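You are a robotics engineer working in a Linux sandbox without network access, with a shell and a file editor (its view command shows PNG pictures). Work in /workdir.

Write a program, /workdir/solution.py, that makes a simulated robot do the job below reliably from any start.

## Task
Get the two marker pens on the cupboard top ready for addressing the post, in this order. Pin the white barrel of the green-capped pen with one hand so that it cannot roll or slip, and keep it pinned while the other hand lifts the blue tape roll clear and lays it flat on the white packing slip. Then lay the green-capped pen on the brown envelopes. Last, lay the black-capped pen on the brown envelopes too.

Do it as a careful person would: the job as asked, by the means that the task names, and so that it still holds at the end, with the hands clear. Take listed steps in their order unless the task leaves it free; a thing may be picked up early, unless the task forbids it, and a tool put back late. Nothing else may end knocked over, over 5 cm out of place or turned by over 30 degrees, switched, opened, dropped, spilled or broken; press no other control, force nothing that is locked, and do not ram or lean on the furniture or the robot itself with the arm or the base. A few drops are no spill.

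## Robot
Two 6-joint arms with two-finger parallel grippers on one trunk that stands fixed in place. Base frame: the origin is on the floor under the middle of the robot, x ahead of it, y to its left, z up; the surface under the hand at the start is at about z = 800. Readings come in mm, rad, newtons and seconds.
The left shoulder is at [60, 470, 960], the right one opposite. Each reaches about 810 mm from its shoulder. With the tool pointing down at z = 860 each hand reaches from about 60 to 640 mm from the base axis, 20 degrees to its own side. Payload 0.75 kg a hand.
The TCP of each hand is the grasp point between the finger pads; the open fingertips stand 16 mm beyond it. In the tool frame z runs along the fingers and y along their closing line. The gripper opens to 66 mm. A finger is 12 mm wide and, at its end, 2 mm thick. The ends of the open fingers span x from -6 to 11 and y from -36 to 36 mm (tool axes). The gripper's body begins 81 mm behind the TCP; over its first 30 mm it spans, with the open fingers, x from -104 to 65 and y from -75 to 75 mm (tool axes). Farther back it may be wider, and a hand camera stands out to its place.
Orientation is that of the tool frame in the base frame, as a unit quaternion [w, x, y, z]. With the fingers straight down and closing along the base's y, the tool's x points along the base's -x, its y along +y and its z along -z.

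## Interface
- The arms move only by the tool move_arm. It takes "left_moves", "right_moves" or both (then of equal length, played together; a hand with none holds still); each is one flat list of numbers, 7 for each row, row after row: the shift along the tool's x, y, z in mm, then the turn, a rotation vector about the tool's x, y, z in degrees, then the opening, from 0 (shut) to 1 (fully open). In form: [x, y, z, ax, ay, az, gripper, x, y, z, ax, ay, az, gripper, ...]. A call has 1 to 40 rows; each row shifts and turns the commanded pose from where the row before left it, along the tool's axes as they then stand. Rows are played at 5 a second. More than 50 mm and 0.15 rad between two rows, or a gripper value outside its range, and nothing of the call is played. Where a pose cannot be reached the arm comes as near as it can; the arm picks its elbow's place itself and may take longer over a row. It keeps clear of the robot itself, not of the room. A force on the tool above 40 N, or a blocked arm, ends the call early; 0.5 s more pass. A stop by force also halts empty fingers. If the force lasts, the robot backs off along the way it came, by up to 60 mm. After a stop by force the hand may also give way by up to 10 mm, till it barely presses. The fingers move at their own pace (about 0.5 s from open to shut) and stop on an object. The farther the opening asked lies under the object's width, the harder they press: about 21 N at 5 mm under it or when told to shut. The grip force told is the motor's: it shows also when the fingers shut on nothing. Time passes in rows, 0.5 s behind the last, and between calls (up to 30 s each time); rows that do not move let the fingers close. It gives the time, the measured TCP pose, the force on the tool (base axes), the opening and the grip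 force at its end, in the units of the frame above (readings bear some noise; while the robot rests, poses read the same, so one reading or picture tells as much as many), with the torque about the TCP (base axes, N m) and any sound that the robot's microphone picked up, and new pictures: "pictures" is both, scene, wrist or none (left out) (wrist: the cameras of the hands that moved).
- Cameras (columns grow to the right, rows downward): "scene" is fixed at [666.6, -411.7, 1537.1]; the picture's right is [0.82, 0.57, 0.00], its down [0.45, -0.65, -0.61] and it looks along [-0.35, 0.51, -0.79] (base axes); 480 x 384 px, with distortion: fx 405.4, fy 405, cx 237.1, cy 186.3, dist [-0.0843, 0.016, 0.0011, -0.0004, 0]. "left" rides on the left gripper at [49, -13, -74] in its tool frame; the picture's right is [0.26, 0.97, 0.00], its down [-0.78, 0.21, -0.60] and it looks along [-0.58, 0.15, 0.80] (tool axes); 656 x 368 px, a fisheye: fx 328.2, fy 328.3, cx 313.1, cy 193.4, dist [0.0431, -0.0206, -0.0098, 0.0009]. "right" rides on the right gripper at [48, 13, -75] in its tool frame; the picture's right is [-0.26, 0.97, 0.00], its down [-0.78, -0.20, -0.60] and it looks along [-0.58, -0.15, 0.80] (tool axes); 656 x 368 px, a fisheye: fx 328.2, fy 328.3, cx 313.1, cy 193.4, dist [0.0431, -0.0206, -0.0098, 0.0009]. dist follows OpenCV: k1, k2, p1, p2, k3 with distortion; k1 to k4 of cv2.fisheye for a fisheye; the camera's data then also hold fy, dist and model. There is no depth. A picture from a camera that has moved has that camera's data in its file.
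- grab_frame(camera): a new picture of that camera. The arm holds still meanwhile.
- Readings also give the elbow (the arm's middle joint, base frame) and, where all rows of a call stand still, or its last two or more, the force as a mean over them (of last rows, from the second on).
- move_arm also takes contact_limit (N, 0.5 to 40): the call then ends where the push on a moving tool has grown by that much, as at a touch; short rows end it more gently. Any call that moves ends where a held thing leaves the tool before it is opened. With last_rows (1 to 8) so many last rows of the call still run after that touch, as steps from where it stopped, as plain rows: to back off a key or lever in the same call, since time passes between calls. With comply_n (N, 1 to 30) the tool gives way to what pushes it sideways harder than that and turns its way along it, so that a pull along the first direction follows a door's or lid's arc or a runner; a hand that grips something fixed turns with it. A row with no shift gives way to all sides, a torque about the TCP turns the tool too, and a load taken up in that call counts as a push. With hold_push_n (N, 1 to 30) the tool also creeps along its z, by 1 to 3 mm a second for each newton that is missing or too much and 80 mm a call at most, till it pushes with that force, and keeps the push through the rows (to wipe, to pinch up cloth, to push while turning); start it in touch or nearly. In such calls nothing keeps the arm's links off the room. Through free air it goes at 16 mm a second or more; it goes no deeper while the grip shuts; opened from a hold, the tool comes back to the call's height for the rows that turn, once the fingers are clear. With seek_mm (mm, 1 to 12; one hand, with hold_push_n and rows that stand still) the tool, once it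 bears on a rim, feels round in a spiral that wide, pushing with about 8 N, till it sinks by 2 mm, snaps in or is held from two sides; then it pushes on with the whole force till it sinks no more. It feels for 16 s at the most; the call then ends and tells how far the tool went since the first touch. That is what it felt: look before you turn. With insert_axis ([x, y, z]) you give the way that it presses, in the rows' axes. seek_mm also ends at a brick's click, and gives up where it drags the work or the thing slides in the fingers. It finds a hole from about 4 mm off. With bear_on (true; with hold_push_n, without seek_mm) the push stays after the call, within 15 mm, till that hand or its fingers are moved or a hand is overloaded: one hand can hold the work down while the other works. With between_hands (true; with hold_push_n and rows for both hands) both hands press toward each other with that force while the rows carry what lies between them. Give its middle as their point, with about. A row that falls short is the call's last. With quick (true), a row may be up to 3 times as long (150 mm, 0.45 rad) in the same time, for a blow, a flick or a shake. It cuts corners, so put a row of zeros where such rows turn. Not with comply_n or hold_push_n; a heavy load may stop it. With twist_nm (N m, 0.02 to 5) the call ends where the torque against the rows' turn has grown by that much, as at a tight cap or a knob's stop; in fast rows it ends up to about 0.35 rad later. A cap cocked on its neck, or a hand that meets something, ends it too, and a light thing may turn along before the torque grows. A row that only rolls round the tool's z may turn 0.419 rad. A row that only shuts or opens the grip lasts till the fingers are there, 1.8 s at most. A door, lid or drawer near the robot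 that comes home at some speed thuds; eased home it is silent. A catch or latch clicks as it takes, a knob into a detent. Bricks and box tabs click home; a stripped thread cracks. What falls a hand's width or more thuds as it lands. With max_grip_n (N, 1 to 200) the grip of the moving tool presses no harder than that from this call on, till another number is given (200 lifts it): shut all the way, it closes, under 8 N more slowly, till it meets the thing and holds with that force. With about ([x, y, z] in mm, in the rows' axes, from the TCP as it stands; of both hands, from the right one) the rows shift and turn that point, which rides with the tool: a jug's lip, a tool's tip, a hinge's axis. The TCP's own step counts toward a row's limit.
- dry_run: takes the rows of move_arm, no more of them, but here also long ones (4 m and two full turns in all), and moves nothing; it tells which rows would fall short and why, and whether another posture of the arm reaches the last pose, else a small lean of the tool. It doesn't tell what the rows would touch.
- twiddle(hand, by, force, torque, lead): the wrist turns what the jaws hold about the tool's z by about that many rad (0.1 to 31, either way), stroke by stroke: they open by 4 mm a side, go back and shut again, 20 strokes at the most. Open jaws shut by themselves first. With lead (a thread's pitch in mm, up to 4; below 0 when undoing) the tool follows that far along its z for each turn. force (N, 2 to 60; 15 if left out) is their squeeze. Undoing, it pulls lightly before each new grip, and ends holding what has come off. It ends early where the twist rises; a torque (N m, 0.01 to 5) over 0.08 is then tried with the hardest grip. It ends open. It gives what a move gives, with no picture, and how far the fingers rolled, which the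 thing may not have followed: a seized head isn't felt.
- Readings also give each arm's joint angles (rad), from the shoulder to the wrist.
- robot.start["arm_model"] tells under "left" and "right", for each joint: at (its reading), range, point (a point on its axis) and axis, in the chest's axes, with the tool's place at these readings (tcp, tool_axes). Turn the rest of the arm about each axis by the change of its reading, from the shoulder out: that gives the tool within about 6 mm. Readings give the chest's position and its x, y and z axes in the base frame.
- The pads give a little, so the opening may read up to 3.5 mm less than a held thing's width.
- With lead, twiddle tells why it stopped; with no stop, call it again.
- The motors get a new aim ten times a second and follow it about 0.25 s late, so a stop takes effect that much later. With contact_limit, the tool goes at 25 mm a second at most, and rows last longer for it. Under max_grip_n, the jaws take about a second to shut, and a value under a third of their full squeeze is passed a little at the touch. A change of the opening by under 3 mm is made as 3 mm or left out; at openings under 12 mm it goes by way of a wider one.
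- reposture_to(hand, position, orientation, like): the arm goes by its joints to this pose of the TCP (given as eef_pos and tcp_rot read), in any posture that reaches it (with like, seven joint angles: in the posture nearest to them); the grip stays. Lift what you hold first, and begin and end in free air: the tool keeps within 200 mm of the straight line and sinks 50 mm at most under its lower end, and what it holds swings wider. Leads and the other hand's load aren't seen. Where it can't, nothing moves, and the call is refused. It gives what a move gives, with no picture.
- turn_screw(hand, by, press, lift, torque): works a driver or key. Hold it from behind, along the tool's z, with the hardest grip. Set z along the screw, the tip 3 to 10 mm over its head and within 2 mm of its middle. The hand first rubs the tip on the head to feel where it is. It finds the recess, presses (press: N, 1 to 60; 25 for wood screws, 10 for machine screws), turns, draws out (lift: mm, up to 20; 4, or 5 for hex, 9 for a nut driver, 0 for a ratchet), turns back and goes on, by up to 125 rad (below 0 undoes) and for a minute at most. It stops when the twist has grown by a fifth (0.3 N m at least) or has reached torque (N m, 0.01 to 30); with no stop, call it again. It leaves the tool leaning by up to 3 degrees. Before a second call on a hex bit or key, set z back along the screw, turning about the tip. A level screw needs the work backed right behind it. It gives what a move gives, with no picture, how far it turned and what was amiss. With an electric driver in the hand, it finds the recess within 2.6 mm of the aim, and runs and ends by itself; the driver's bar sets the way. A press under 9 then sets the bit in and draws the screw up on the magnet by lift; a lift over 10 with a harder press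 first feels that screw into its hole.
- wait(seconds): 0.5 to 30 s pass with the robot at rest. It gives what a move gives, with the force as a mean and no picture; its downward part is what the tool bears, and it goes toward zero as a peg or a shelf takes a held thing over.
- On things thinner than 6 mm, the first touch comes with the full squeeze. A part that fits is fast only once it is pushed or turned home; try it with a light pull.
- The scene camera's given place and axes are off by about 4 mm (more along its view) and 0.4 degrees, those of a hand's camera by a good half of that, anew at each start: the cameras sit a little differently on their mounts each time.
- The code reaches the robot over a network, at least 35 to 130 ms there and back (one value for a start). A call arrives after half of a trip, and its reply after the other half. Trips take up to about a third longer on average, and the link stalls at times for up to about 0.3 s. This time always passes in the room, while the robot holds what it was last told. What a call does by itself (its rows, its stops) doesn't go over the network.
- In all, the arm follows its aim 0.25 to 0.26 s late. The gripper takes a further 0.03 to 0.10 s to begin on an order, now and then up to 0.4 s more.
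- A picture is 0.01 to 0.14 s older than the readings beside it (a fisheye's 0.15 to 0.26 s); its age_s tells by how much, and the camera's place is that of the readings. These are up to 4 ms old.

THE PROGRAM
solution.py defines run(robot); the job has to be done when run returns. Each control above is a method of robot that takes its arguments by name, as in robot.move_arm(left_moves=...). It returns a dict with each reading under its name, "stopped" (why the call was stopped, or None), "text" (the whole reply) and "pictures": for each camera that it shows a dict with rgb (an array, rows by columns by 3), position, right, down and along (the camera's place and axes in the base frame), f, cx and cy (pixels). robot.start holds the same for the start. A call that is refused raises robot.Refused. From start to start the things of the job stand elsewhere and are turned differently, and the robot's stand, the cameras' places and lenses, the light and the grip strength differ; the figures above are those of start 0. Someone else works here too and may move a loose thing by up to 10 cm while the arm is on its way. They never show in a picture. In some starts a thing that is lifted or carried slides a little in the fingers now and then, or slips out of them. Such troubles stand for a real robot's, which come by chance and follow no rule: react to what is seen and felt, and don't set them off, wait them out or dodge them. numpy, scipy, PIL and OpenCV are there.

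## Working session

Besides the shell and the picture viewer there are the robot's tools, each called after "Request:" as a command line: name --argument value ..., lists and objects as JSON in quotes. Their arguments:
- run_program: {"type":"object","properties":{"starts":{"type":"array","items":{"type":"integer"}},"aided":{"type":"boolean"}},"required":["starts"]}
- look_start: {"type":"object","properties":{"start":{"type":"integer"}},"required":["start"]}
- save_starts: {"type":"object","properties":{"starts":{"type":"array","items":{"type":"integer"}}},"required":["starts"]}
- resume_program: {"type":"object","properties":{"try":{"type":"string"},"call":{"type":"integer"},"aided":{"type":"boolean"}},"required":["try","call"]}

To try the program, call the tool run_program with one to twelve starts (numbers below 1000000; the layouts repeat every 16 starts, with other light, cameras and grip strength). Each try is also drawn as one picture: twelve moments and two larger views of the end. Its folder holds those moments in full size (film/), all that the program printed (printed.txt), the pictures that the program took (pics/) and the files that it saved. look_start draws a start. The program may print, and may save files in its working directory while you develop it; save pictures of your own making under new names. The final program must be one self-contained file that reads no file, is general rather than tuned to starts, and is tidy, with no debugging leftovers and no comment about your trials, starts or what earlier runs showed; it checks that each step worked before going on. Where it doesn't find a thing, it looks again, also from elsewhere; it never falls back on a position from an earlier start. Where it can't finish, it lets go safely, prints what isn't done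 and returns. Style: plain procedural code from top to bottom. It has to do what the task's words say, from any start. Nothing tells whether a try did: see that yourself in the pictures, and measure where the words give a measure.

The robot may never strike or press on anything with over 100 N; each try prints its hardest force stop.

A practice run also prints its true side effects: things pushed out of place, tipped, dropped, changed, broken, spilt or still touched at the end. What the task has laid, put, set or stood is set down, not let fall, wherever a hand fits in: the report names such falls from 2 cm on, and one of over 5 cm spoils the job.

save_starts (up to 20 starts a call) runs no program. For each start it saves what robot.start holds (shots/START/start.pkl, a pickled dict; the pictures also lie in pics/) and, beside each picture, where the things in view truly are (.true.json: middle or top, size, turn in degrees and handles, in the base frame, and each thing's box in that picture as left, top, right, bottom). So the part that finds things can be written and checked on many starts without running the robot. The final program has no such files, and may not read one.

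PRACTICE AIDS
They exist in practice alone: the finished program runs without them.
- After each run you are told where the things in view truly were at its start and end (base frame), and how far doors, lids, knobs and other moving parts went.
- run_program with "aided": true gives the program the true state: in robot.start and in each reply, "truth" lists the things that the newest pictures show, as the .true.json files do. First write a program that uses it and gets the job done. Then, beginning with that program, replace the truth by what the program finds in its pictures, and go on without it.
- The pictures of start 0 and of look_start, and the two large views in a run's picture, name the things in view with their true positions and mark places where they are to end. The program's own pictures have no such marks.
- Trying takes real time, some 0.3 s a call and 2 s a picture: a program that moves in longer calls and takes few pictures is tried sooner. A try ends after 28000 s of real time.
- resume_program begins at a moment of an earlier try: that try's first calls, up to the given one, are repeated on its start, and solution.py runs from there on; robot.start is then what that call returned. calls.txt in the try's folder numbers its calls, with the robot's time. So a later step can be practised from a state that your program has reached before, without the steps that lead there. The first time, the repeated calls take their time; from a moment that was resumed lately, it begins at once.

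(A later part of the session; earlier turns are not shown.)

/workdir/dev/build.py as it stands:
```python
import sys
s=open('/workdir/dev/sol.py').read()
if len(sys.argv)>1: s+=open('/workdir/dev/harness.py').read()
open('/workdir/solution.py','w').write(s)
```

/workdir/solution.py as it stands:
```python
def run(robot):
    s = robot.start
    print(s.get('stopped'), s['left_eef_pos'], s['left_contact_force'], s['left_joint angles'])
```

```bash
cd /workdir/dev && cp sol.py sol_v11.py && python build.py && cmp sol.py ../solution.py && awk 'length>120' sol.py | wc -l; python -m pyflakes sol.py 2>&1 | head -3; diff sol_v10.py sol.py; OMP_NUM_THREADS=1 python fake.py 13,1 | cut -c1-80
```

```text
0
python3.13: No module named pyflakes
33a34
> OVERVIEW = 120.  # from the fingertips to the envelopes while a hand's camera looks at them
385c386,387
<     sense = np.sign(p[2] - pose(bot, hand)[0][2])
---
>     start = pose(bot, hand)[0]
>     sense = np.sign(p[2] - start[2])
391c393,394
<         shift = (p - here) * [1, 1, 0] + sense * min(10., 0.6 * way + 1) * UP
---
>         line = start if sense > 0 and here[2] < start[2] + 5 else p  # a finger that still touches would drag things
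>         shift = (line - here) * [1, 1, 0] + sense * min(10., 0.6 * way + 1) * UP
540c543
<     p = hover(hand, centre + 25 * R[:, 0], R, 120.) if name == 'envelopes' else hover(hand, centre, R)
---
>     p = hover(hand, centre + 25 * R[:, 0], R, OVERVIEW) if name == 'envelopes' else hover(hand, centre, R)
777a781,782
>     if apart(p, pose(bot, hand)[0]) > 8:
>         glide(bot, hand, p + NEAR * UP, R, 6.)
972c977,981
<     picture = view(bot, hand, 'envelopes', tool_axes(heading, max(pitch, 0.)))
---
>     R = tool_axes(heading, max(pitch, 0.))
>     p = hover(hand, bot.known['envelopes'].centre, R, OVERVIEW)
>     shortfall = p - within_reach(hand, p, R)
>     R = turn(np.cross(R[:, 2], shortfall) / (WRIST_TO_TCP + OVERVIEW)) @ R  # leaning outward makes up for it
>     picture = view(bot, hand, 'envelopes', R)
975c984
<         find(bot, name, bot.known[name].centre)
---
>         view(bot, hand, name, R)
(12, 13) envelopes->[ 633. -153.] 90 n191 43s gR(p29 s0 r0 o2 d529 t2.2>1.7 m34)
(0, 1) black->[671.  40.] 122 n193 4s gR(p20 s-0 r0 o2 d554 t2.4>0.7 m35) bL(p-4
```

Request:
run_program --starts '[7016,7017,7018,7019,7020,7021,7022,7023,7024,7025,7026,7027]'

```text
start 7016: the program ran to its end; ended at 403 s after 306 calls; force stops 0; side effects: none; picture: runs/041_start7016/film.png
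truly, at the start (base frame, mm): marker pen middle [400.0, 39.0, 809.0], turned 90.0 degrees; masking tape middle [401.0, 98.0, 822.0], turned -89.0 degrees; packing slip middle [533.0, 216.0, 800.0], turned 46.0 degrees; bundle of envelopes middle [436.0, -144.0, 807.0], turned 180.0 degrees; marker pen middle [600.0, -5.0, 809.0], turned 149.0 degrees; sponge middle [440.0, -300.0, 816.0]; spray bottle trigger middle [680.0, -303.0, 1025.0], turned to -0.0 degrees (shut 0.0, open 20.0); right packing cupboard door middle [307.0, -153.0, 640.0], turned to 0.0 degrees (shut 0.0, open 108.0); spray bottle middle [680.0, -340.0, 935.0], turned -90.0 degrees
truly, at the end (base frame, mm): marker pen middle [437.0, -161.0, 823.0], turned -3.0 degrees; masking tape middle [531.0, 218.0, 813.0], turned -75.0 degrees; packing slip middle [533.0, 216.0, 800.0], turned 46.0 degrees; bundle of envelopes middle [436.0, -144.0, 807.0], turned 180.0 degrees; marker pen middle [436.0, -115.0, 823.0], turned -180.0 degrees; sponge middle [440.0, -300.0, 816.0]; right packing cupboard door middle [307.0, -153.0, 640.0], turned to 0.0 degrees (shut 0.0, open 108.0); left packing cupboard door middle [307.0, 393.0, 640.0], turned to 0.0 degrees (shut 0.0, open 108.0)
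truly, parts that move: spray bottle trigger turns from 0 (shut) to 20 (open) degrees: -0 at the start, -0 to -0 on the way, -0 at the end; right packing cupboard door turns from 0 (shut) to 108 (open) degrees: 0 at the start, 0 to 0 on the way, 0 at the end; left packing cupboard door turns from 0 (shut) to 108 (open) degrees: 0 at the start, 0 to 0 on the way, 0 at the end
All done.

start 7017: the program ran to its end; ended at 304 s after 227 calls; force stops 0; side effects: none; picture: runs/041_start7017/film.png
truly, at the start (base frame, mm): marker pen middle [450.0, -111.0, 809.0], turned 90.0 degrees; masking tape middle [451.0, -52.0, 822.0], turned -89.0 degrees; packing slip middle [463.0, 152.0, 800.0], turned -20.0 degrees; bundle of envelopes middle [500.0, -291.0, 807.0], turned -169.0 degrees; marker pen middle [707.0, -172.0, 809.0], turned -21.0 degrees; left packing cupboard door middle [357.0, 243.0, 640.0], turned to 0.0 degrees (shut 0.0, open 108.0); sponge middle [490.0, -450.0, 816.0]
truly, at the end (base frame, mm): marker pen middle [497.0, -312.0, 823.0], turned 11.0 degrees; masking tape middle [453.0, 157.0, 813.0], turned -87.0 degrees; packing slip middle [463.0, 152.0, 800.0], turned -20.0 degrees; bundle of envelopes middle [500.0, -291.0, 807.0], turned -169.0 degrees; marker pen middle [484.0, -266.0, 823.0], turned 10.0 degrees; left packing cupboard door middle [357.0, 243.0, 640.0], turned to 0.0 degrees (shut 0.0, open 108.0); right packing cupboard door middle [357.0, -303.0, 640.0], turned to 0.0 degrees (shut 0.0, open 108.0); sponge middle [490.0, -450.0, 816.0]
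truly, parts that move: left packing cupboard door turns from 0 (shut) to 108 (open) degrees: 0 at the start, 0 to 0 on the way, 0 at the end; right packing cupboard door turns from 0 (shut) to 108 (open) degrees: 0 at the start, 0 to 0 on the way, 0 at the end
All done.

start 7018: the program ran to its end; ended at 304 s after 225 calls; force stops 0; side effects: none; picture: runs/041_start7018/film.png
truly, at the start (base frame, mm): marker pen middle [450.0, -111.0, 809.0], turned 90.0 degrees; masking tape middle [451.0, -52.0, 822.0], turned -89.0 degrees; packing slip middle [553.0, 216.0, 800.0], turned 107.0 degrees; bundle of envelopes middle [499.0, -303.0, 807.0], turned -171.0 degrees; marker pen middle [679.0, -133.0, 809.0], turned 51.0 degrees; sponge middle [490.0, -450.0, 816.0]; left packing cupboard door middle [357.0, 243.0, 640.0], turned to 0.0 degrees (shut 0.0, open 108.0); right packing cupboard door middle [357.0, -303.0, 640.0], turned to 0.0 degrees (shut 0.0, open 108.0); spray bottle trigger middle [730.0, -453.0, 1025.0], turned to -0.0 degrees (shut 0.0, open 20.0)
truly, at the end (base frame, mm): marker pen middle [497.0, -316.0, 823.0], turned 8.0 degrees; masking tape middle [558.0, 221.0, 813.0], turned -70.0 degrees; packing slip middle [554.0, 215.0, 800.0], turned 107.0 degrees; bundle of envelopes middle [496.0, -299.0, 807.0], turned -171.0 degrees; marker pen middle [478.0, -279.0, 823.0], turned 11.0 degrees; left packing cupboard door middle [357.0, 243.0, 640.0], turned to 0.0 degrees (shut 0.0, open 108.0); sponge middle [490.0, -450.0, 816.0]; right packing cupboard door middle [357.0, -303.0, 640.0], turned to 0.0 degrees (shut 0.0, open 108.0)
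truly, parts that move: left packing cupboard door turns from 0 (shut) to 108 (open) degrees: 0 at the start, 0 to 0 on the way, 0 at the end; right packing cupboard door turns from 0 (shut) to 108 (open) degrees: 0 at the start, 0 to 0 on the way, 0 at the end; spray bottle trigger turns from 0 (shut) to 20 (open) degrees: -0 at the start, -0 to -0 on the way, -0 at the end
All done.

start 7019: the program ran to its end; ended at 399 s after 296 calls; force stops 0; side effects: none; picture: runs/041_start7019/film.png
truly, at the start (base frame, mm): marker pen middle [400.0, -11.0, 809.0], turned 90.0 degrees; masking tape middle [401.0, 48.0, 822.0], turned -89.0 degrees; packing slip middle [521.0, 252.0, 800.0], turned 67.0 degrees; bundle of envelopes middle [536.0, -141.0, 807.0], turned -108.0 degrees; marker pen middle [534.0, 60.0, 809.0], turned -63.0 degrees; sponge middle [440.0, -350.0, 816.0]; right packing cupboard door middle [307.0, -203.0, 640.0], turned to 0.0 degrees (shut 0.0, open 108.0); left packing cupboard door middle [307.0, 343.0, 640.0], turned to 0.0 degrees (shut 0.0, open 108.0); spray bottle trigger middle [680.0, -353.0, 1025.0], turned to -0.0 degrees (shut 0.0, open 20.0)
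truly, at the end (base frame, mm): marker pen middle [517.0, -140.0, 823.0], turned 73.0 degrees; masking tape middle [517.0, 258.0, 813.0], turned -63.0 degrees; packing slip middle [521.0, 252.0, 800.0], turned 67.0 degrees; bundle of envelopes middle [536.0, -141.0, 807.0], turned -108.0 degrees; marker pen middle [554.0, -146.0, 823.0], turned -108.0 degrees; sponge middle [440.0, -350.0, 816.0]; right packing cupboard door middle [307.0, -203.0, 640.0], turned to 0.0 degrees (shut 0.0, open 108.0); left packing cupboard door middle [307.0, 343.0, 640.0], turned to 0.0 degrees (shut 0.0, open 108.0)
truly, parts that move: right packing cupboard door turns from 0 (shut) to 108 (open) degrees: 0 at the start, 0 to 0 on the way, 0 at the end; left packing cupboard door turns from 0 (shut) to 108 (open) degrees: 0 at the start, 0 to 0 on the way, 0 at the end; spray bottle trigger turns from 0 (shut) to 20 (open) degrees: -0 at the start, -0 to -0 on the way, -0 at the end
All done.

start 7020: the program ran to its end; ended at 416 s after 287 calls; force stops 0; side effects: none; picture: runs/041_start7020/film.png
truly, at the start (base frame, mm): marker pen middle [400.0, 39.0, 809.0], turned 90.0 degrees; masking tape middle [401.0, 98.0, 822.0], turned -89.0 degrees; packing slip middle [415.0, 260.0, 800.0], turned 153.0 degrees; bundle of envelopes middle [557.0, -100.0, 807.0], turned 101.0 degrees; marker pen middle [601.0, 124.0, 809.0], turned -159.0 degrees; sponge middle [440.0, -300.0, 816.0]; right packing cupboard door middle [307.0, -153.0, 640.0], turned to 0.0 degrees (shut 0.0, open 108.0); spray bottle trigger middle [680.0, -303.0, 1025.0], turned to -0.0 degrees (shut 0.0, open 20.0); packing tape roll middle [720.0, 356.0, 872.0], turned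 -90.0 degrees; left packing cupboard door middle [307.0, 393.0, 640.0], turned to 0.0 degrees (shut 0.0, open 108.0); packing tape roll middle [720.0, 356.0, 824.0], turned -90.0 degrees; spray bottle middle [680.0, -340.0, 935.0], turned -90.0 degrees
truly, at the end (base frame, mm): marker pen middle [536.0, -100.0, 823.0], turned 94.0 degrees; masking tape middle [414.0, 267.0, 813.0], turned -57.0 degrees; packing slip middle [415.0, 260.0, 800.0], turned 153.0 degrees; bundle of envelopes middle [556.0, -100.0, 807.0], turned 101.0 degrees; marker pen middle [580.0, -117.0, 823.0], turned 91.0 degrees; sponge middle [440.0, -300.0, 816.0]; right packing cupboard door middle [307.0, -153.0, 640.0], turned to 0.0 degrees (shut 0.0, open 108.0); left packing cupboard door middle [307.0, 393.0, 640.0], turned to 0.0 degrees (shut 0.0, open 108.0)
truly, parts that move: right packing cupboard door turns from 0 (shut) to 108 (open) degrees: 0 at the start, 0 to 0 on the way, 0 at the end; spray bottle trigger turns from 0 (shut) to 20 (open) degrees: -0 at the start, -0 to -0 on the way, -0 at the end; left packing cupboard door turns from 0 (shut) to 108 (open) degrees: 0 at the start, 0 to 0 on the way, 0 at the end
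All done.

start 7021: the program ran to its end; ended at 395 s after 299 calls; force stops 0; side effects: none; picture: runs/041_start7021/film.png
truly, at the start (base frame, mm): marker pen middle [400.0, 39.0, 809.0], turned 90.0 degrees; masking tape middle [401.0, 98.0, 822.0], turned -89.0 degrees; packing slip middle [404.0, 377.0, 800.0], turned 35.0 degrees; bundle of envelopes middle [501.0, -139.0, 807.0], turned 3.0 degrees; marker pen middle [517.0, 103.0, 809.0], turned 76.0 degrees; sponge middle [440.0, -300.0, 816.0]; right packing cupboard door middle [307.0, -153.0, 640.0], turned to 0.0 degrees (shut 0.0, open 108.0); packing tape roll middle [720.0, 356.0, 872.0], turned -90.0 degrees; left packing cupboard door middle [307.0, 393.0, 640.0], turned to 0.0 degrees (shut 0.0, open 108.0); spray bottle trigger middle [680.0, -303.0, 1025.0], turned to -0.0 degrees (shut 0.0, open 20.0); packing tape roll middle [720.0, 356.0, 824.0], turned -90.0 degrees; packing tape roll middle [720.0, 468.0, 872.0], turned -90.0 degrees; spray bottle middle [680.0, -340.0, 935.0], turned -90.0 degrees; packing tape roll middle [720.0, 468.0, 824.0], turned -90.0 degrees
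truly, at the end (base frame, mm): marker pen middle [500.0, -160.0, 823.0], turned 5.0 degrees; masking tape middle [405.0, 387.0, 813.0], turned -42.0 degrees; packing slip middle [404.0, 377.0, 800.0], turned 35.0 degrees; bundle of envelopes middle [501.0, -139.0, 807.0], turned 3.0 degrees; marker pen middle [496.0, -114.0, 823.0], turned 5.0 degrees; sponge middle [440.0, -300.0, 816.0]; right packing cupboard door middle [307.0, -153.0, 640.0], turned to 0.0 degrees (shut 0.0, open 108.0); left packing cupboard door middle [307.0, 393.0, 640.0], turned to 0.0 degrees (shut 0.0, open 108.0)
truly, parts that move: right packing cupboard door turns from 0 (shut) to 108 (open) degrees: 0 at the start, 0 to 0 on the way, 0 at the end; left packing cupboard door turns from 0 (shut) to 108 (open) degrees: 0 at the start, 0 to 0 on the way, 0 at the end; spray bottle trigger turns from 0 (shut) to 20 (open) degrees: -0 at the start, -0 to -0 on the way, -0 at the end
All done.

start 7022: the program ran to its end; ended at 419 s after 305 calls; force stops 0; side effects: none; picture: runs/041_start7022/film.png
truly, at the start (base frame, mm): marker pen middle [400.0, 39.0, 809.0], turned 90.0 degrees; masking tape middle [401.0, 98.0, 822.0], turned -89.0 degrees; packing slip middle [552.0, 288.0, 800.0], turned -149.0 degrees; bundle of envelopes middle [489.0, -127.0, 807.0], turned 176.0 degrees; marker pen middle [570.0, -10.0, 809.0], turned -24.0 degrees; sponge middle [440.0, -300.0, 816.0]; right packing cupboard door middle [307.0, -153.0, 640.0], turned to 0.0 degrees (shut 0.0, open 108.0)
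truly, at the end (base frame, mm): marker pen middle [479.0, -144.0, 823.0], turned -1.0 degrees; masking tape middle [555.0, 296.0, 813.0], turned -39.0 degrees; packing slip middle [552.0, 288.0, 800.0], turned -149.0 degrees; bundle of envelopes middle [489.0, -127.0, 807.0], turned 176.0 degrees; marker pen middle [490.0, -106.0, 823.0], turned -2.0 degrees; sponge middle [440.0, -300.0, 816.0]; right packing cupboard door middle [307.0, -153.0, 640.0], turned to 0.0 degrees (shut 0.0, open 108.0); left packing cupboard door middle [307.0, 393.0, 640.0], turned to 0.0 degrees (shut 0.0, open 108.0)
truly, parts that move: right packing cupboard door turns from 0 (shut) to 108 (open) degrees: 0 at the start, 0 to 0 on the way, 0 at the end; left packing cupboard door turns from 0 (shut) to 108 (open) degrees: 0 at the start, 0 to 0 on the way, 0 at the end; spray bottle trigger turns from 0 (shut) to 20 (open) degrees: -0 at the start, -0 to -0 on the way, -0 at the end
All done.

start 7023: the program ran to its end; ended at 418 s after 307 calls; force stops 0; side effects: none; picture: runs/041_start7023/film.png
truly, at the start (base frame, mm): marker pen middle [450.0, 89.0, 809.0], turned 90.0 degrees; masking tape middle [451.0, 148.0, 822.0], turned -89.0 degrees; packing slip middle [570.0, 401.0, 800.0], turned -101.0 degrees; bundle of envelopes middle [510.0, -100.0, 807.0], turned 0.0 degrees; marker pen middle [601.0, 84.0, 809.0], turned 15.0 degrees; sponge middle [490.0, -250.0, 816.0]; right packing cupboard door middle [357.0, -103.0, 640.0], turned to 0.0 degrees (shut 0.0, open 108.0); spray bottle middle [730.0, -290.0, 935.0], turned -90.0 degrees
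truly, at the end (base frame, mm): marker pen middle [510.0, -139.0, 823.0], turned 0.0 degrees; masking tape middle [563.0, 410.0, 813.0], turned 1.0 degrees; packing slip middle [570.0, 401.0, 800.0], turned -101.0 degrees; bundle of envelopes middle [508.0, -109.0, 807.0], turned 0.0 degrees; marker pen middle [513.0, -91.0, 823.0], turned 0.0 degrees; sponge middle [490.0, -250.0, 816.0]; right packing cupboard door middle [357.0, -103.0, 640.0], turned to 0.0 degrees (shut 0.0, open 108.0)
truly, parts that move: right packing cupboard door turns from 0 (shut) to 108 (open) degrees: 0 at the start, 0 to 0 on the way, 0 at the end; left packing cupboard door turns from 0 (shut) to 108 (open) degrees: 0 at the start, 0 to 0 on the way, 0 at the end
All done.

start 7024: the program ran to its end; ended at 343 s after 248 calls; force stops 0; side effects: none; picture: runs/041_start7024/film.png
truly, at the start (base frame, mm): marker pen middle [400.0, 39.0, 809.0], turned 90.0 degrees; masking tape middle [401.0, 98.0, 822.0], turned -89.0 degrees; packing slip middle [554.0, 229.0, 800.0], turned 1.0 degrees; bundle of envelopes middle [429.0, -128.0, 807.0], turned -7.0 degrees; marker pen middle [619.0, -43.0, 809.0], turned 101.0 degrees; sponge middle [440.0, -300.0, 816.0]; spray bottle trigger middle [680.0, -303.0, 1025.0], turned to -0.0 degrees (shut 0.0, open 20.0); right packing cupboard door middle [307.0, -153.0, 640.0], turned to 0.0 degrees (shut 0.0, open 108.0); spray bottle middle [680.0, -340.0, 935.0], turned -90.0 degrees
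truly, at the end (base frame, mm): marker pen middle [426.0, -143.0, 823.0], turned 169.0 degrees; masking tape middle [555.0, 229.0, 813.0], turned -15.0 degrees; packing slip middle [555.0, 229.0, 800.0], turned 1.0 degrees; bundle of envelopes middle [429.0, -128.0, 807.0], turned -7.0 degrees; marker pen middle [419.0, -90.0, 822.0], turned -5.0 degrees; sponge middle [440.0, -300.0, 816.0]; right packing cupboard door middle [307.0, -153.0, 640.0], turned to 0.0 degrees (shut 0.0, open 108.0); left packing cupboard door middle [307.0, 393.0, 640.0], turned to 0.0 degrees (shut 0.0, open 108.0)
truly, parts that move: spray bottle trigger turns from 0 (shut) to 20 (open) degrees: -0 at the start, -0 to -0 on the way, -0 at the end; right packing cupboard door turns from 0 (shut) to 108 (open) degrees: 0 at the start, 0 to 0 on the way, 0 at the end; left packing cupboard door turns from 0 (shut) to 108 (open) degrees: 0 at the start, 0 to 0 on the way, 0 at the end
All done.

start 7025: the program ran to its end; ended at 398 s after 293 calls; force stops 0; side effects: none; picture: runs/041_start7025/film.png
truly, at the start (base frame, mm): marker pen middle [450.0, 89.0, 809.0], turned 90.0 degrees; masking tape middle [451.0, 148.0, 822.0], turned -89.0 degrees; packing slip middle [557.0, 381.0, 800.0], turned 127.0 degrees; bundle of envelopes middle [510.0, -100.0, 807.0], turned 0.0 degrees; marker pen middle [602.0, 55.0, 809.0], turned -91.0 degrees; sponge middle [490.0, -250.0, 816.0]; right packing cupboard door middle [357.0, -103.0, 640.0], turned to 0.0 degrees (shut 0.0, open 108.0)
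truly, at the end (base frame, mm): marker pen middle [500.0, -116.0, 823.0], turned -2.0 degrees; masking tape middle [552.0, 388.0, 813.0], turned -29.0 degrees; packing slip middle [557.0, 381.0, 800.0], turned 127.0 degrees; bundle of envelopes middle [511.0, -99.0, 807.0], turned 0.0 degrees; marker pen middle [507.0, -67.0, 823.0], turned -178.0 degrees; sponge middle [490.0, -250.0, 816.0]; right packing cupboard door middle [357.0, -103.0, 640.0], turned to 0.0 degrees (shut 0.0, open 108.0)
truly, parts that move: right packing cupboard door turns from 0 (shut) to 108 (open) degrees: 0 at the start, 0 to 0 on the way, 0 at the end; spray bottle trigger turns from 0 (shut) to 20 (open) degrees: -0 at the start, -0 to -0 on the way, -0 at the end; left packing cupboard door turns from 0 (shut) to 108 (open) degrees: 0 at the start, 0 to 0 on the way, 0 at the end
All done.

start 7026: the program ran to its end; ended at 410 s after 289 calls; force stops 0; side effects: none; picture: runs/041_start7026/film.png
truly, at the start (base frame, mm): marker pen middle [400.0, 39.0, 809.0], turned 90.0 degrees; masking tape middle [401.0, 98.0, 822.0], turned -89.0 degrees; packing slip middle [476.0, 228.0, 800.0], turned -49.0 degrees; bundle of envelopes middle [445.0, -166.0, 807.0], turned 2.0 degrees; marker pen middle [604.0, 99.0, 809.0], turned -98.0 degrees; sponge middle [440.0, -300.0, 816.0]; right packing cupboard door middle [307.0, -153.0, 640.0], turned to 0.0 degrees (shut 0.0, open 108.0)
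truly, at the end (base frame, mm): marker pen middle [446.0, -183.0, 823.0], turned 8.0 degrees; masking tape middle [478.0, 225.0, 813.0], turned -60.0 degrees; packing slip middle [476.0, 228.0, 800.0], turned -49.0 degrees; bundle of envelopes middle [444.0, -167.0, 807.0], turned 2.0 degrees; marker pen middle [451.0, -141.0, 823.0], turned 3.0 degrees; sponge middle [440.0, -300.0, 816.0]; right packing cupboard door middle [307.0, -153.0, 640.0], turned to 0.0 degrees (shut 0.0, open 108.0); left packing cupboard door middle [307.0, 393.0, 640.0], turned to 0.0 degrees (shut 0.0, open 108.0)
truly, parts that move: right packing cupboard door turns from 0 (shut) to 108 (open) degrees: 0 at the start, 0 to 0 on the way, 0 at the end; left packing cupboard door turns from 0 (shut) to 108 (open) degrees: 0 at the start, 0 to 0 on the way, 0 at the end; spray bottle trigger turns from 0 (shut) to 20 (open) degrees: -0 at the start, -0 to -0 on the way, -0 at the end
All done.

start 7027: the program ran to its end; ended at 520 s after 377 calls; force stops 0; side effects: none; picture: runs/041_start7027/film.png
truly, at the start (base frame, mm): marker pen middle [400.0, 39.0, 809.0], turned 90.0 degrees; masking tape middle [400.0, 98.0, 823.0], turned -90.0 degrees; packing slip middle [432.0, 218.0, 800.0], turned -31.0 degrees; bundle of envelopes middle [456.0, -165.0, 807.0], turned 3.0 degrees; marker pen middle [573.0, 52.0, 809.0], turned -7.0 degrees; sponge middle [440.0, -300.0, 816.0]; packing tape roll middle [720.0, 356.0, 872.0], turned -90.0 degrees; packing tape roll middle [720.0, 356.0, 824.0], turned -90.0 degrees; left packing cupboard door middle [307.0, 393.0, 640.0], turned to 0.0 degrees (shut 0.0, open 108.0); right packing cupboard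 door middle [307.0, -153.0, 640.0], turned to 0.0 degrees (shut 0.0, open 108.0)
truly, at the end (base frame, mm): marker pen middle [438.0, -195.0, 823.0], turned 8.0 degrees; masking tape middle [432.0, 222.0, 813.0], turned -72.0 degrees; packing slip middle [432.0, 218.0, 800.0], turned -30.0 degrees; bundle of envelopes middle [456.0, -165.0, 807.0], turned 3.0 degrees; marker pen middle [454.0, -150.0, 823.0], turned 4.0 degrees; sponge middle [440.0, -300.0, 816.0]; right packing cupboard door middle [307.0, -153.0, 640.0], turned to 0.0 degrees (shut 0.0, open 108.0); left packing cupboard door middle [307.0, 393.0, 640.0], turned to 0.0 degrees (shut 0.0, open 108.0)
truly, parts that move: left packing cupboard door turns from 0 (shut) to 108 (open) degrees: 0 at the start, 0 to 0 on the way, 0 at the end; right packing cupboard door turns from 0 (shut) to 108 (open) degrees: 0 at the start, 0 to 0 on the way, 0 at the end; spray bottle trigger turns from 0 (shut) to 20 (open) degrees: -0 at the start, -0 to -0 on the way, -0 at the end
All done.
```

View /workdir/runs/041_start7027/film.png

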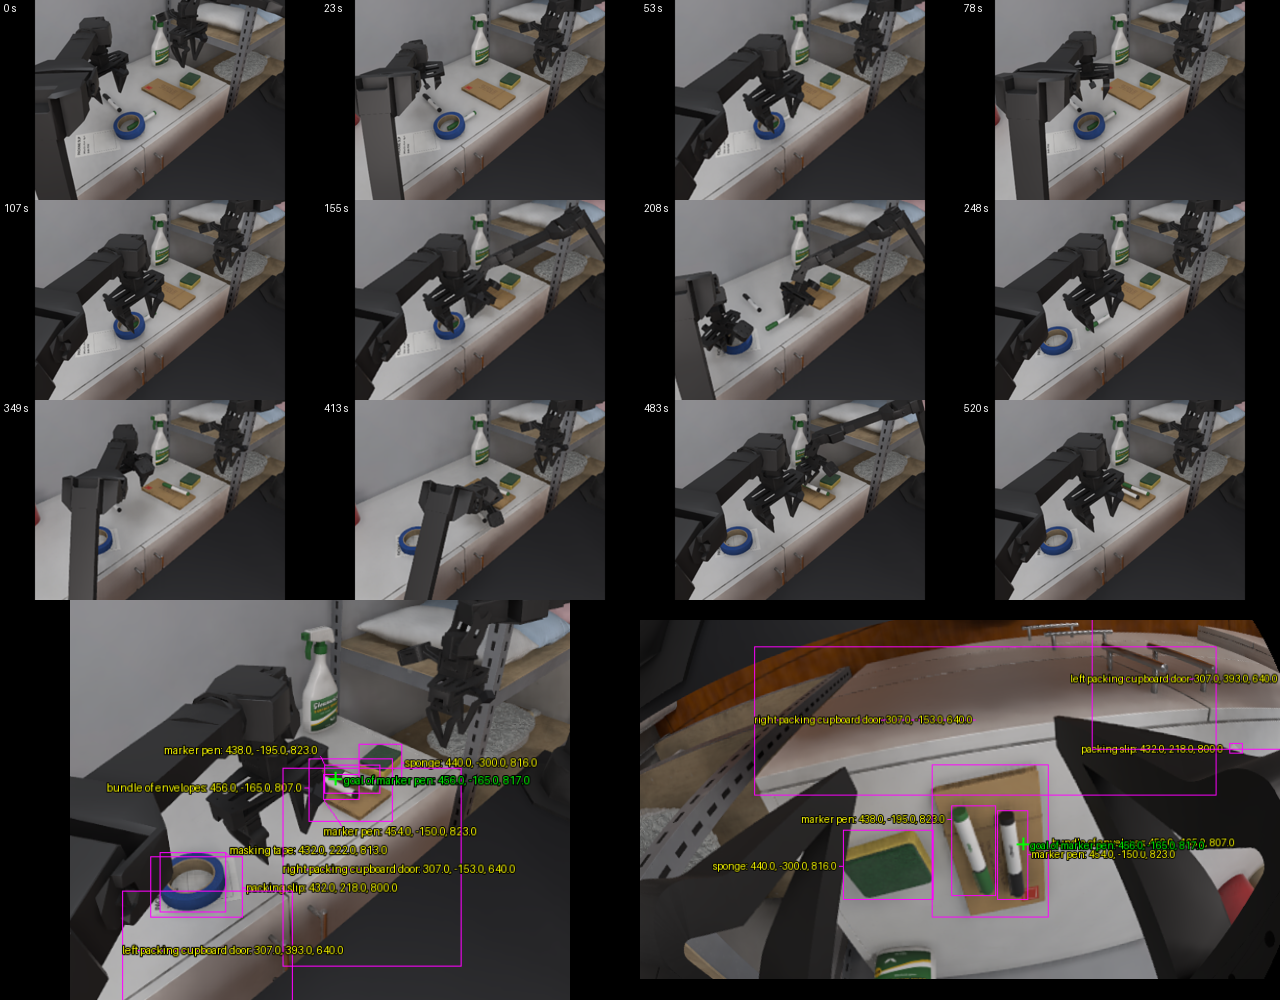

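Request:
run_program --starts '[7028,7029,7030,7031,7036,7040,7041,7048,7051,7052,7054,7055]'

```text
start 7028: the program ran to its end; ended at 413 s after 296 calls; force stops 0; side effects: none; picture: runs/042_start7028/film.png
truly, at the start (base frame, mm): marker pen middle [400.0, 39.0, 809.0], turned 90.0 degrees; masking tape middle [401.0, 98.0, 822.0], turned -89.0 degrees; packing slip middle [462.0, 258.0, 800.0], turned 117.0 degrees; bundle of envelopes middle [472.0, -137.0, 807.0], turned 24.0 degrees; marker pen middle [591.0, 105.0, 809.0], turned -149.0 degrees; sponge middle [440.0, -300.0, 816.0]; right packing cupboard door middle [307.0, -153.0, 640.0], turned to 0.0 degrees (shut 0.0, open 108.0); spray bottle trigger middle [680.0, -303.0, 1025.0], turned to -0.0 degrees (shut 0.0, open 20.0); spray bottle middle [680.0, -340.0, 935.0], turned -90.0 degrees
truly, at the end (base frame, mm): marker pen middle [482.0, -160.0, 823.0], turned 21.0 degrees; masking tape middle [468.0, 264.0, 813.0], turned -89.0 degrees; packing slip middle [462.0, 258.0, 800.0], turned 117.0 degrees; bundle of envelopes middle [472.0, -137.0, 807.0], turned 24.0 degrees; marker pen middle [472.0, -118.0, 824.0], turned -159.0 degrees; sponge middle [440.0, -300.0, 816.0]; right packing cupboard door middle [307.0, -153.0, 640.0], turned to 0.0 degrees (shut 0.0, open 108.0); left packing cupboard door middle [307.0, 393.0, 640.0], turned to 0.0 degrees (shut 0.0, open 108.0)
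truly, parts that move: right packing cupboard door turns from 0 (shut) to 108 (open) degrees: 0 at the start, 0 to 0 on the way, 0 at the end; spray bottle trigger turns from 0 (shut) to 20 (open) degrees: -0 at the start, -0 to -0 on the way, -0 at the end; left packing cupboard door turns from 0 (shut) to 108 (open) degrees: 0 at the start, 0 to 0 on the way, 0 at the end
All done.

start 7029: the program ran to its end; ended at 297 s after 222 calls; force stops 0; side effects: none; picture: runs/042_start7029/film.png
truly, at the start (base frame, mm): marker pen middle [400.0, -11.0, 809.0], turned 90.0 degrees; masking tape middle [401.0, 48.0, 822.0], turned -89.0 degrees; packing slip middle [528.0, 159.0, 800.0], turned -152.0 degrees; bundle of envelopes middle [434.0, -186.0, 807.0], turned 172.0 degrees; marker pen middle [584.0, -59.0, 809.0], turned -162.0 degrees; sponge middle [440.0, -350.0, 816.0]; spray bottle trigger middle [680.0, -353.0, 1025.0], turned to -0.0 degrees (shut 0.0, open 20.0); right packing cupboard door middle [307.0, -203.0, 640.0], turned to 0.0 degrees (shut 0.0, open 108.0); spray bottle middle [680.0, -390.0, 935.0], turned -90.0 degrees
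truly, at the end (base frame, mm): marker pen middle [426.0, -206.0, 823.0], turned 171.0 degrees; masking tape middle [525.0, 160.0, 813.0], turned -75.0 degrees; packing slip middle [528.0, 159.0, 800.0], turned -152.0 degrees; bundle of envelopes middle [434.0, -186.0, 807.0], turned 172.0 degrees; marker pen middle [429.0, -152.0, 823.0], turned 172.0 degrees; sponge middle [440.0, -350.0, 816.0]; right packing cupboard door middle [307.0, -203.0, 640.0], turned to 0.0 degrees (shut 0.0, open 108.0); left packing cupboard door middle [307.0, 343.0, 640.0], turned to 0.0 degrees (shut 0.0, open 108.0)
truly, parts that move: spray bottle trigger turns from 0 (shut) to 20 (open) degrees: -0 at the start, -0 to -0 on the way, -0 at the end; right packing cupboard door turns from 0 (shut) to 108 (open) degrees: 0 at the start, 0 to 0 on the way, 0 at the end; left packing cupboard door turns from 0 (shut) to 108 (open) degrees: 0 at the start, 0 to 0 on the way, 0 at the end
All done.

start 7030: the program ran to its end; ended at 327 s after 253 calls; force stops 0; side effects: none; picture: runs/042_start7030/film.png
truly, at the start (base frame, mm): marker pen middle [400.0, -11.0, 809.0], turned 90.0 degrees; masking tape middle [401.0, 48.0, 822.0], turned -89.0 degrees; packing slip middle [566.0, 275.0, 800.0], turned 83.0 degrees; bundle of envelopes middle [485.0, -188.0, 807.0], turned 177.0 degrees; marker pen middle [544.0, -44.0, 809.0], turned -116.0 degrees; sponge middle [440.0, -350.0, 816.0]; right packing cupboard door middle [307.0, -203.0, 640.0], turned to 0.0 degrees (shut 0.0, open 108.0); spray bottle trigger middle [680.0, -353.0, 1025.0], turned to -0.0 degrees (shut 0.0, open 20.0); spray bottle middle [680.0, -390.0, 935.0], turned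 -90.0 degrees
truly, at the end (base frame, mm): marker pen middle [476.0, -223.0, 823.0], turned -8.0 degrees; masking tape middle [566.0, 273.0, 813.0], turned -55.0 degrees; packing slip middle [567.0, 275.0, 800.0], turned 83.0 degrees; bundle of envelopes middle [488.0, -187.0, 807.0], turned 178.0 degrees; marker pen middle [496.0, -179.0, 823.0], turned 176.0 degrees; sponge middle [440.0, -350.0, 816.0]; right packing cupboard door middle [307.0, -203.0, 640.0], turned to 0.0 degrees (shut 0.0, open 108.0); left packing cupboard door middle [307.0, 343.0, 640.0], turned to 0.0 degrees (shut 0.0, open 108.0)
truly, parts that move: right packing cupboard door turns from 0 (shut) to 108 (open) degrees: 0 at the start, 0 to 0 on the way, 0 at the end; spray bottle trigger turns from 0 (shut) to 20 (open) degrees: -0 at the start, -0 to -0 on the way, -0 at the end; left packing cupboard door turns from 0 (shut) to 108 (open) degrees: 0 at the start, 0 to 0 on the way, 0 at the end
All done.

start 7031: the program ran to its end; ended at 344 s after 249 calls; force stops 0; side effects: none; picture: runs/042_start7031/film.png
truly, at the start (base frame, mm): marker pen middle [400.0, 39.0, 809.0], turned 90.0 degrees; masking tape middle [401.0, 98.0, 822.0], turned -89.0 degrees; packing slip middle [568.0, 284.0, 800.0], turned 74.0 degrees; bundle of envelopes middle [506.0, -128.0, 807.0], turned 174.0 degrees; marker pen middle [549.0, 60.0, 809.0], turned -111.0 degrees; sponge middle [440.0, -300.0, 816.0]; packing tape roll middle [720.0, 356.0, 872.0], turned -90.0 degrees; packing tape roll middle [720.0, 356.0, 824.0], turned -90.0 degrees; right packing cupboard door middle [307.0, -153.0, 640.0], turned to 0.0 degrees (shut 0.0, open 108.0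); packing tape roll middle [720.0, 468.0, 872.0], turned -90.0 degrees
truly, at the end (base frame, mm): marker pen middle [506.0, -161.0, 822.0], turned -4.0 degrees; masking tape middle [564.0, 285.0, 813.0], turned -26.0 degrees; packing slip middle [568.0, 284.0, 800.0], turned 74.0 degrees; bundle of envelopes middle [506.0, -128.0, 807.0], turned 174.0 degrees; marker pen middle [528.0, -120.0, 823.0], turned 171.0 degrees; sponge middle [440.0, -300.0, 816.0]; right packing cupboard door middle [307.0, -153.0, 640.0], turned to 0.0 degrees (shut 0.0, open 108.0); left packing cupboard door middle [307.0, 393.0, 640.0], turned to 0.0 degrees (shut 0.0, open 108.0)
truly, parts that move: right packing cupboard door turns from 0 (shut) to 108 (open) degrees: 0 at the start, 0 to 0 on the way, 0 at the end; left packing cupboard door turns from 0 (shut) to 108 (open) degrees: 0 at the start, 0 to 0 on the way, 0 at the end; spray bottle trigger turns from 0 (shut) to 20 (open) degrees: -0 at the start, -0 to -0 on the way, -0 at the end
All done.

start 7036: the program ran to its end; ended at 443 s after 302 calls; force stops 0; side effects: none; picture: runs/042_start7036/film.png
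truly, at the start (base frame, mm): marker pen middle [400.0, 39.0, 809.0], turned 90.0 degrees; masking tape middle [401.0, 98.0, 822.0], turned -89.0 degrees; packing slip middle [415.0, 260.0, 800.0], turned 153.0 degrees; bundle of envelopes middle [557.0, -100.0, 807.0], turned 101.0 degrees; marker pen middle [601.0, 124.0, 809.0], turned -159.0 degrees; sponge middle [440.0, -300.0, 816.0]; right packing cupboard door middle [307.0, -153.0, 640.0], turned to 0.0 degrees (shut 0.0, open 108.0)
truly, at the end (base frame, mm): marker pen middle [536.0, -111.0, 823.0], turned 95.0 degrees; masking tape middle [405.0, 273.0, 813.0], turned -63.0 degrees; packing slip middle [415.0, 260.0, 800.0], turned 153.0 degrees; bundle of envelopes middle [555.0, -101.0, 807.0], turned 101.0 degrees; marker pen middle [587.0, -102.0, 823.0], turned 99.0 degrees; sponge middle [440.0, -300.0, 816.0]; right packing cupboard door middle [307.0, -153.0, 640.0], turned to 0.0 degrees (shut 0.0, open 108.0); left packing cupboard door middle [307.0, 393.0, 640.0], turned to 0.0 degrees (shut 0.0, open 108.0)
truly, parts that move: right packing cupboard door turns from 0 (shut) to 108 (open) degrees: 0 at the start, 0 to 0 on the way, 0 at the end; left packing cupboard door turns from 0 (shut) to 108 (open) degrees: 0 at the start, 0 to 0 on the way, 0 at the end; spray bottle trigger turns from 0 (shut) to 20 (open) degrees: -0 at the start, -0 to -0 on the way, -0 at the end
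All done.

start 7040: the program ran to its end; ended at 404 s after 294 calls; force stops 0; side effects: none; picture: runs/042_start7040/film.png
truly, at the start (base frame, mm): marker pen middle [400.0, 39.0, 809.0], turned 90.0 degrees; masking tape middle [401.0, 98.0, 822.0], turned -89.0 degrees; packing slip middle [554.0, 229.0, 800.0], turned 1.0 degrees; bundle of envelopes middle [429.0, -128.0, 807.0], turned -7.0 degrees; marker pen middle [619.0, -43.0, 809.0], turned 101.0 degrees; sponge middle [440.0, -300.0, 816.0]; right packing cupboard door middle [307.0, -153.0, 640.0], turned to 0.0 degrees (shut 0.0, open 108.0); spray bottle trigger middle [680.0, -303.0, 1025.0], turned to -0.0 degrees (shut 0.0, open 20.0); packing tape roll middle [720.0, 356.0, 872.0], turned -90.0 degrees; left packing cupboard door middle [307.0, 393.0, 640.0], turned to 0.0 degrees (shut 0.0, open 108.0); packing tape roll middle [720.0, 356.0, 824.0], turned -90.0 degrees; spray bottle middle [680.0, -340.0, 935.0], turned -90.0 degrees
truly, at the end (base frame, mm): marker pen middle [420.0, -147.0, 823.0], turned 170.0 degrees; masking tape middle [548.0, 234.0, 813.0], turned -71.0 degrees; packing slip middle [555.0, 229.0, 800.0], turned 1.0 degrees; bundle of envelopes middle [429.0, -128.0, 807.0], turned -7.0 degrees; marker pen middle [419.0, -95.0, 823.0], turned 175.0 degrees; sponge middle [440.0, -300.0, 816.0]; right packing cupboard door middle [307.0, -153.0, 640.0], turned to 0.0 degrees (shut 0.0, open 108.0); left packing cupboard door middle [307.0, 393.0, 640.0], turned to 0.0 degrees (shut 0.0, open 108.0)
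truly, parts that move: right packing cupboard door turns from 0 (shut) to 108 (open) degrees: 0 at the start, 0 to 0 on the way, 0 at the end; spray bottle trigger turns from 0 (shut) to 20 (open) degrees: -0 at the start, -0 to -0 on the way, -0 at the end; left packing cupboard door turns from 0 (shut) to 108 (open) degrees: 0 at the start, 0 to 0 on the way, 0 at the end
All done.

start 7041: the program ran to its end; ended at 390 s after 293 calls; force stops 0; side effects: none; picture: runs/042_start7041/film.png
truly, at the start (base frame, mm): marker pen middle [450.0, 89.0, 809.0], turned 90.0 degrees; masking tape middle [451.0, 148.0, 822.0], turned -89.0 degrees; packing slip middle [557.0, 381.0, 800.0], turned 127.0 degrees; bundle of envelopes middle [510.0, -100.0, 807.0], turned 0.0 degrees; marker pen middle [602.0, 55.0, 809.0], turned -91.0 degrees; sponge middle [490.0, -250.0, 816.0]; right packing cupboard door middle [357.0, -103.0, 640.0], turned to 0.0 degrees (shut 0.0, open 108.0); left packing cupboard door middle [357.0, 443.0, 640.0], turned to 0.0 degrees (shut 0.0, open 108.0); packing tape roll middle [770.0, 406.0, 872.0], turned -90.0 degrees
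truly, at the end (base frame, mm): marker pen middle [497.0, -115.0, 823.0], turned -2.0 degrees; masking tape middle [560.0, 385.0, 813.0], turned -14.0 degrees; packing slip middle [557.0, 381.0, 800.0], turned 127.0 degrees; bundle of envelopes middle [510.0, -100.0, 807.0], turned 0.0 degrees; marker pen middle [496.0, -64.0, 823.0], turned -178.0 degrees; sponge middle [490.0, -250.0, 816.0]; right packing cupboard door middle [357.0, -103.0, 640.0], turned to 0.0 degrees (shut 0.0, open 108.0)
truly, parts that move: right packing cupboard door turns from 0 (shut) to 108 (open) degrees: 0 at the start, 0 to 0 on the way, 0 at the end; left packing cupboard door turns from 0 (shut) to 108 (open) degrees: 0 at the start, 0 to 0 on the way, 0 at the end; spray bottle trigger turns from 0 (shut) to 20 (open) degrees: -0 at the start, -0 to -0 on the way, -0 at the end
All done.

start 7048: the program ran to its end; ended at 411 s after 295 calls; force stops 0; side effects: none; picture: runs/042_start7048/film.png
truly, at the start (base frame, mm): marker pen middle [400.0, 39.0, 809.0], turned 90.0 degrees; masking tape middle [401.0, 98.0, 822.0], turned -89.0 degrees; packing slip middle [533.0, 216.0, 800.0], turned 46.0 degrees; bundle of envelopes middle [436.0, -144.0, 807.0], turned 180.0 degrees; marker pen middle [600.0, -5.0, 809.0], turned 149.0 degrees; sponge middle [440.0, -300.0, 816.0]; spray bottle trigger middle [680.0, -303.0, 1025.0], turned to -0.0 degrees (shut 0.0, open 20.0); right packing cupboard door middle [307.0, -153.0, 640.0], turned to 0.0 degrees (shut 0.0, open 108.0); spray bottle middle [680.0, -340.0, 935.0], turned -90.0 degrees
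truly, at the end (base frame, mm): marker pen middle [439.0, -167.0, 823.0], turned -3.0 degrees; masking tape middle [535.0, 218.0, 813.0], turned -82.0 degrees; packing slip middle [533.0, 216.0, 800.0], turned 46.0 degrees; bundle of envelopes middle [436.0, -144.0, 807.0], turned 180.0 degrees; marker pen middle [446.0, -114.0, 823.0], turned -179.0 degrees; sponge middle [440.0, -300.0, 816.0]; right packing cupboard door middle [307.0, -153.0, 640.0], turned to 0.0 degrees (shut 0.0, open 108.0); left packing cupboard door middle [307.0, 393.0, 640.0], turned to 0.0 degrees (shut 0.0, open 108.0)
truly, parts that move: spray bottle trigger turns from 0 (shut) to 20 (open) degrees: -0 at the start, -0 to -0 on the way, -0 at the end; right packing cupboard door turns from 0 (shut) to 108 (open) degrees: 0 at the start, 0 to 0 on the way, 0 at the end; left packing cupboard door turns from 0 (shut) to 108 (open) degrees: 0 at the start, 0 to 0 on the way, 0 at the end
All done.

start 7051: the program ran to its end; ended at 398 s after 290 calls; force stops 0; side effects: none; picture: runs/042_start7051/film.png
truly, at the start (base frame, mm): marker pen middle [400.0, -11.0, 809.0], turned 90.0 degrees; masking tape middle [401.0, 48.0, 822.0], turned -89.0 degrees; packing slip middle [521.0, 252.0, 800.0], turned 67.0 degrees; bundle of envelopes middle [536.0, -141.0, 807.0], turned -108.0 degrees; marker pen middle [534.0, 60.0, 809.0], turned -63.0 degrees; sponge middle [440.0, -350.0, 816.0]; right packing cupboard door middle [307.0, -203.0, 640.0], turned to 0.0 degrees (shut 0.0, open 108.0); spray bottle trigger middle [680.0, -353.0, 1025.0], turned to -0.0 degrees (shut 0.0, open 20.0)
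truly, at the end (base frame, mm): marker pen middle [513.0, -139.0, 823.0], turned 73.0 degrees; masking tape middle [523.0, 256.0, 813.0], turned -56.0 degrees; packing slip middle [520.0, 252.0, 800.0], turned 67.0 degrees; bundle of envelopes middle [536.0, -141.0, 807.0], turned -108.0 degrees; marker pen middle [549.0, -149.0, 823.0], turned -107.0 degrees; sponge middle [440.0, -350.0, 816.0]; right packing cupboard door middle [307.0, -203.0, 640.0], turned to 0.0 degrees (shut 0.0, open 108.0); left packing cupboard door middle [307.0, 343.0, 640.0], turned to 0.0 degrees (shut 0.0, open 108.0)
truly, parts that move: right packing cupboard door turns from 0 (shut) to 108 (open) degrees: 0 at the start, 0 to 0 on the way, 0 at the end; spray bottle trigger turns from 0 (shut) to 20 (open) degrees: -0 at the start, -0 to -0 on the way, -0 at the end; left packing cupboard door turns from 0 (shut) to 108 (open) degrees: 0 at the start, 0 to 0 on the way, 0 at the end
All done.

start 7052: the program ran to its end; ended at 450 s after 302 calls; force stops 0; side effects: none; picture: runs/042_start7052/film.png
truly, at the start (base frame, mm): marker pen middle [400.0, 39.0, 809.0], turned 90.0 degrees; masking tape middle [401.0, 98.0, 822.0], turned -89.0 degrees; packing slip middle [415.0, 260.0, 800.0], turned 153.0 degrees; bundle of envelopes middle [557.0, -100.0, 807.0], turned 101.0 degrees; marker pen middle [601.0, 124.0, 809.0], turned -159.0 degrees; sponge middle [440.0, -300.0, 816.0]; right packing cupboard door middle [307.0, -153.0, 640.0], turned to 0.0 degrees (shut 0.0, open 108.0)
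truly, at the end (base frame, mm): marker pen middle [538.0, -100.0, 823.0], turned 95.0 degrees; masking tape middle [414.0, 262.0, 813.0], turned -56.0 degrees; packing slip middle [415.0, 260.0, 800.0], turned 153.0 degrees; bundle of envelopes middle [556.0, -100.0, 807.0], turned 101.0 degrees; marker pen middle [587.0, -114.0, 823.0], turned 92.0 degrees; sponge middle [440.0, -300.0, 816.0]; right packing cupboard door middle [307.0, -153.0, 640.0], turned to 0.0 degrees (shut 0.0, open 108.0); left packing cupboard door middle [307.0, 393.0, 640.0], turned to 0.0 degrees (shut 0.0, open 108.0)
truly, parts that move: right packing cupboard door turns from 0 (shut) to 108 (open) degrees: 0 at the start, 0 to 0 on the way, 0 at the end; left packing cupboard door turns from 0 (shut) to 108 (open) degrees: 0 at the start, 0 to 0 on the way, 0 at the end; spray bottle trigger turns from 0 (shut) to 20 (open) degrees: -0 at the start, -0 to -0 on the way, -0 at the end
All done.

start 7054: the program ran to its end; ended at 541 s after 401 calls; force stops 0; side effects: none; picture: runs/042_start7054/film.png
truly, at the start (base frame, mm): marker pen middle [400.0, 39.0, 809.0], turned 90.0 degrees; masking tape middle [401.0, 98.0, 822.0], turned -89.0 degrees; packing slip middle [552.0, 288.0, 800.0], turned -149.0 degrees; bundle of envelopes middle [489.0, -127.0, 807.0], turned 176.0 degrees; marker pen middle [570.0, -10.0, 809.0], turned -23.0 degrees; packing tape roll middle [720.0, 356.0, 872.0], turned -90.0 degrees; packing tape roll middle [720.0, 356.0, 824.0], turned -90.0 degrees; sponge middle [440.0, -300.0, 816.0]; packing tape roll middle [720.0, 468.0, 872.0], turned -90.0 degrees; packing tape roll middle [720.0, 468.0, 824.0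], turned -90.0 degrees; left packing cupboard door middle [307.0, 393.0, 640.0], turned to 0.0 degrees (shut 0.0, open 108.0); right packing cupboard door middle [307.0, -153.0, 640.0], turned to 0.0 degrees (shut 0.0, open 108.0); packing tape roll middle [720.0, 580.0, 872.0], turned -90.0 degrees
truly, at the end (base frame, mm): marker pen middle [464.0, -153.0, 823.0], turned -3.0 degrees; masking tape middle [551.0, 291.0, 813.0], turned -59.0 degrees; packing slip middle [553.0, 288.0, 800.0], turned -149.0 degrees; bundle of envelopes middle [489.0, -127.0, 807.0], turned 176.0 degrees; marker pen middle [484.0, -111.0, 823.0], turned -5.0 degrees; sponge middle [440.0, -300.0, 816.0]; right packing cupboard door middle [307.0, -153.0, 640.0], turned to 0.0 degrees (shut 0.0, open 108.0); left packing cupboard door middle [307.0, 393.0, 640.0], turned to 0.0 degrees (shut 0.0, open 108.0)
truly, parts that move: left packing cupboard door turns from 0 (shut) to 108 (open) degrees: 0 at the start, 0 to 0 on the way, 0 at the end; right packing cupboard door turns from 0 (shut) to 108 (open) degrees: 0 at the start, 0 to 0 on the way, 0 at the end; spray bottle trigger turns from 0 (shut) to 20 (open) degrees: -0 at the start, -0 to -0 on the way, -0 at the end
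The tape roll slipped out of the fingers.
All done.

start 7055: the program ran to its end; ended at 426 s after 308 calls; force stops 0; side effects: none; picture: runs/042_start7055/film.png
truly, at the start (base frame, mm): marker pen middle [450.0, 89.0, 809.0], turned 90.0 degrees; masking tape middle [451.0, 148.0, 822.0], turned -89.0 degrees; packing slip middle [570.0, 401.0, 800.0], turned -101.0 degrees; bundle of envelopes middle [510.0, -100.0, 807.0], turned 0.0 degrees; marker pen middle [601.0, 84.0, 809.0], turned 15.0 degrees; sponge middle [490.0, -250.0, 816.0]; right packing cupboard door middle [357.0, -103.0, 640.0], turned to 0.0 degrees (shut 0.0, open 108.0); spray bottle trigger middle [730.0, -253.0, 1025.0], turned to -0.0 degrees (shut 0.0, open 20.0)
truly, at the end (base frame, mm): marker pen middle [522.0, -127.0, 823.0], turned 0.0 degrees; masking tape middle [568.0, 412.0, 813.0], turned -10.0 degrees; packing slip middle [570.0, 401.0, 800.0], turned -101.0 degrees; bundle of envelopes middle [514.0, -99.0, 807.0], turned 0.0 degrees; marker pen middle [527.0, -86.0, 823.0], turned 0.0 degrees; sponge middle [490.0, -250.0, 816.0]; right packing cupboard door middle [357.0, -103.0, 640.0], turned to 0.0 degrees (shut 0.0, open 108.0)
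truly, parts that move: right packing cupboard door turns from 0 (shut) to 108 (open) degrees: 0 at the start, 0 to 0 on the way, 0 at the end; spray bottle trigger turns from 0 (shut) to 20 (open) degrees: -0 at the start, -0 to -0 on the way, -0 at the end; left packing cupboard door turns from 0 (shut) to 108 (open) degrees: 0 at the start, 0 to 0 on the way, 0 at the end
All done.
```

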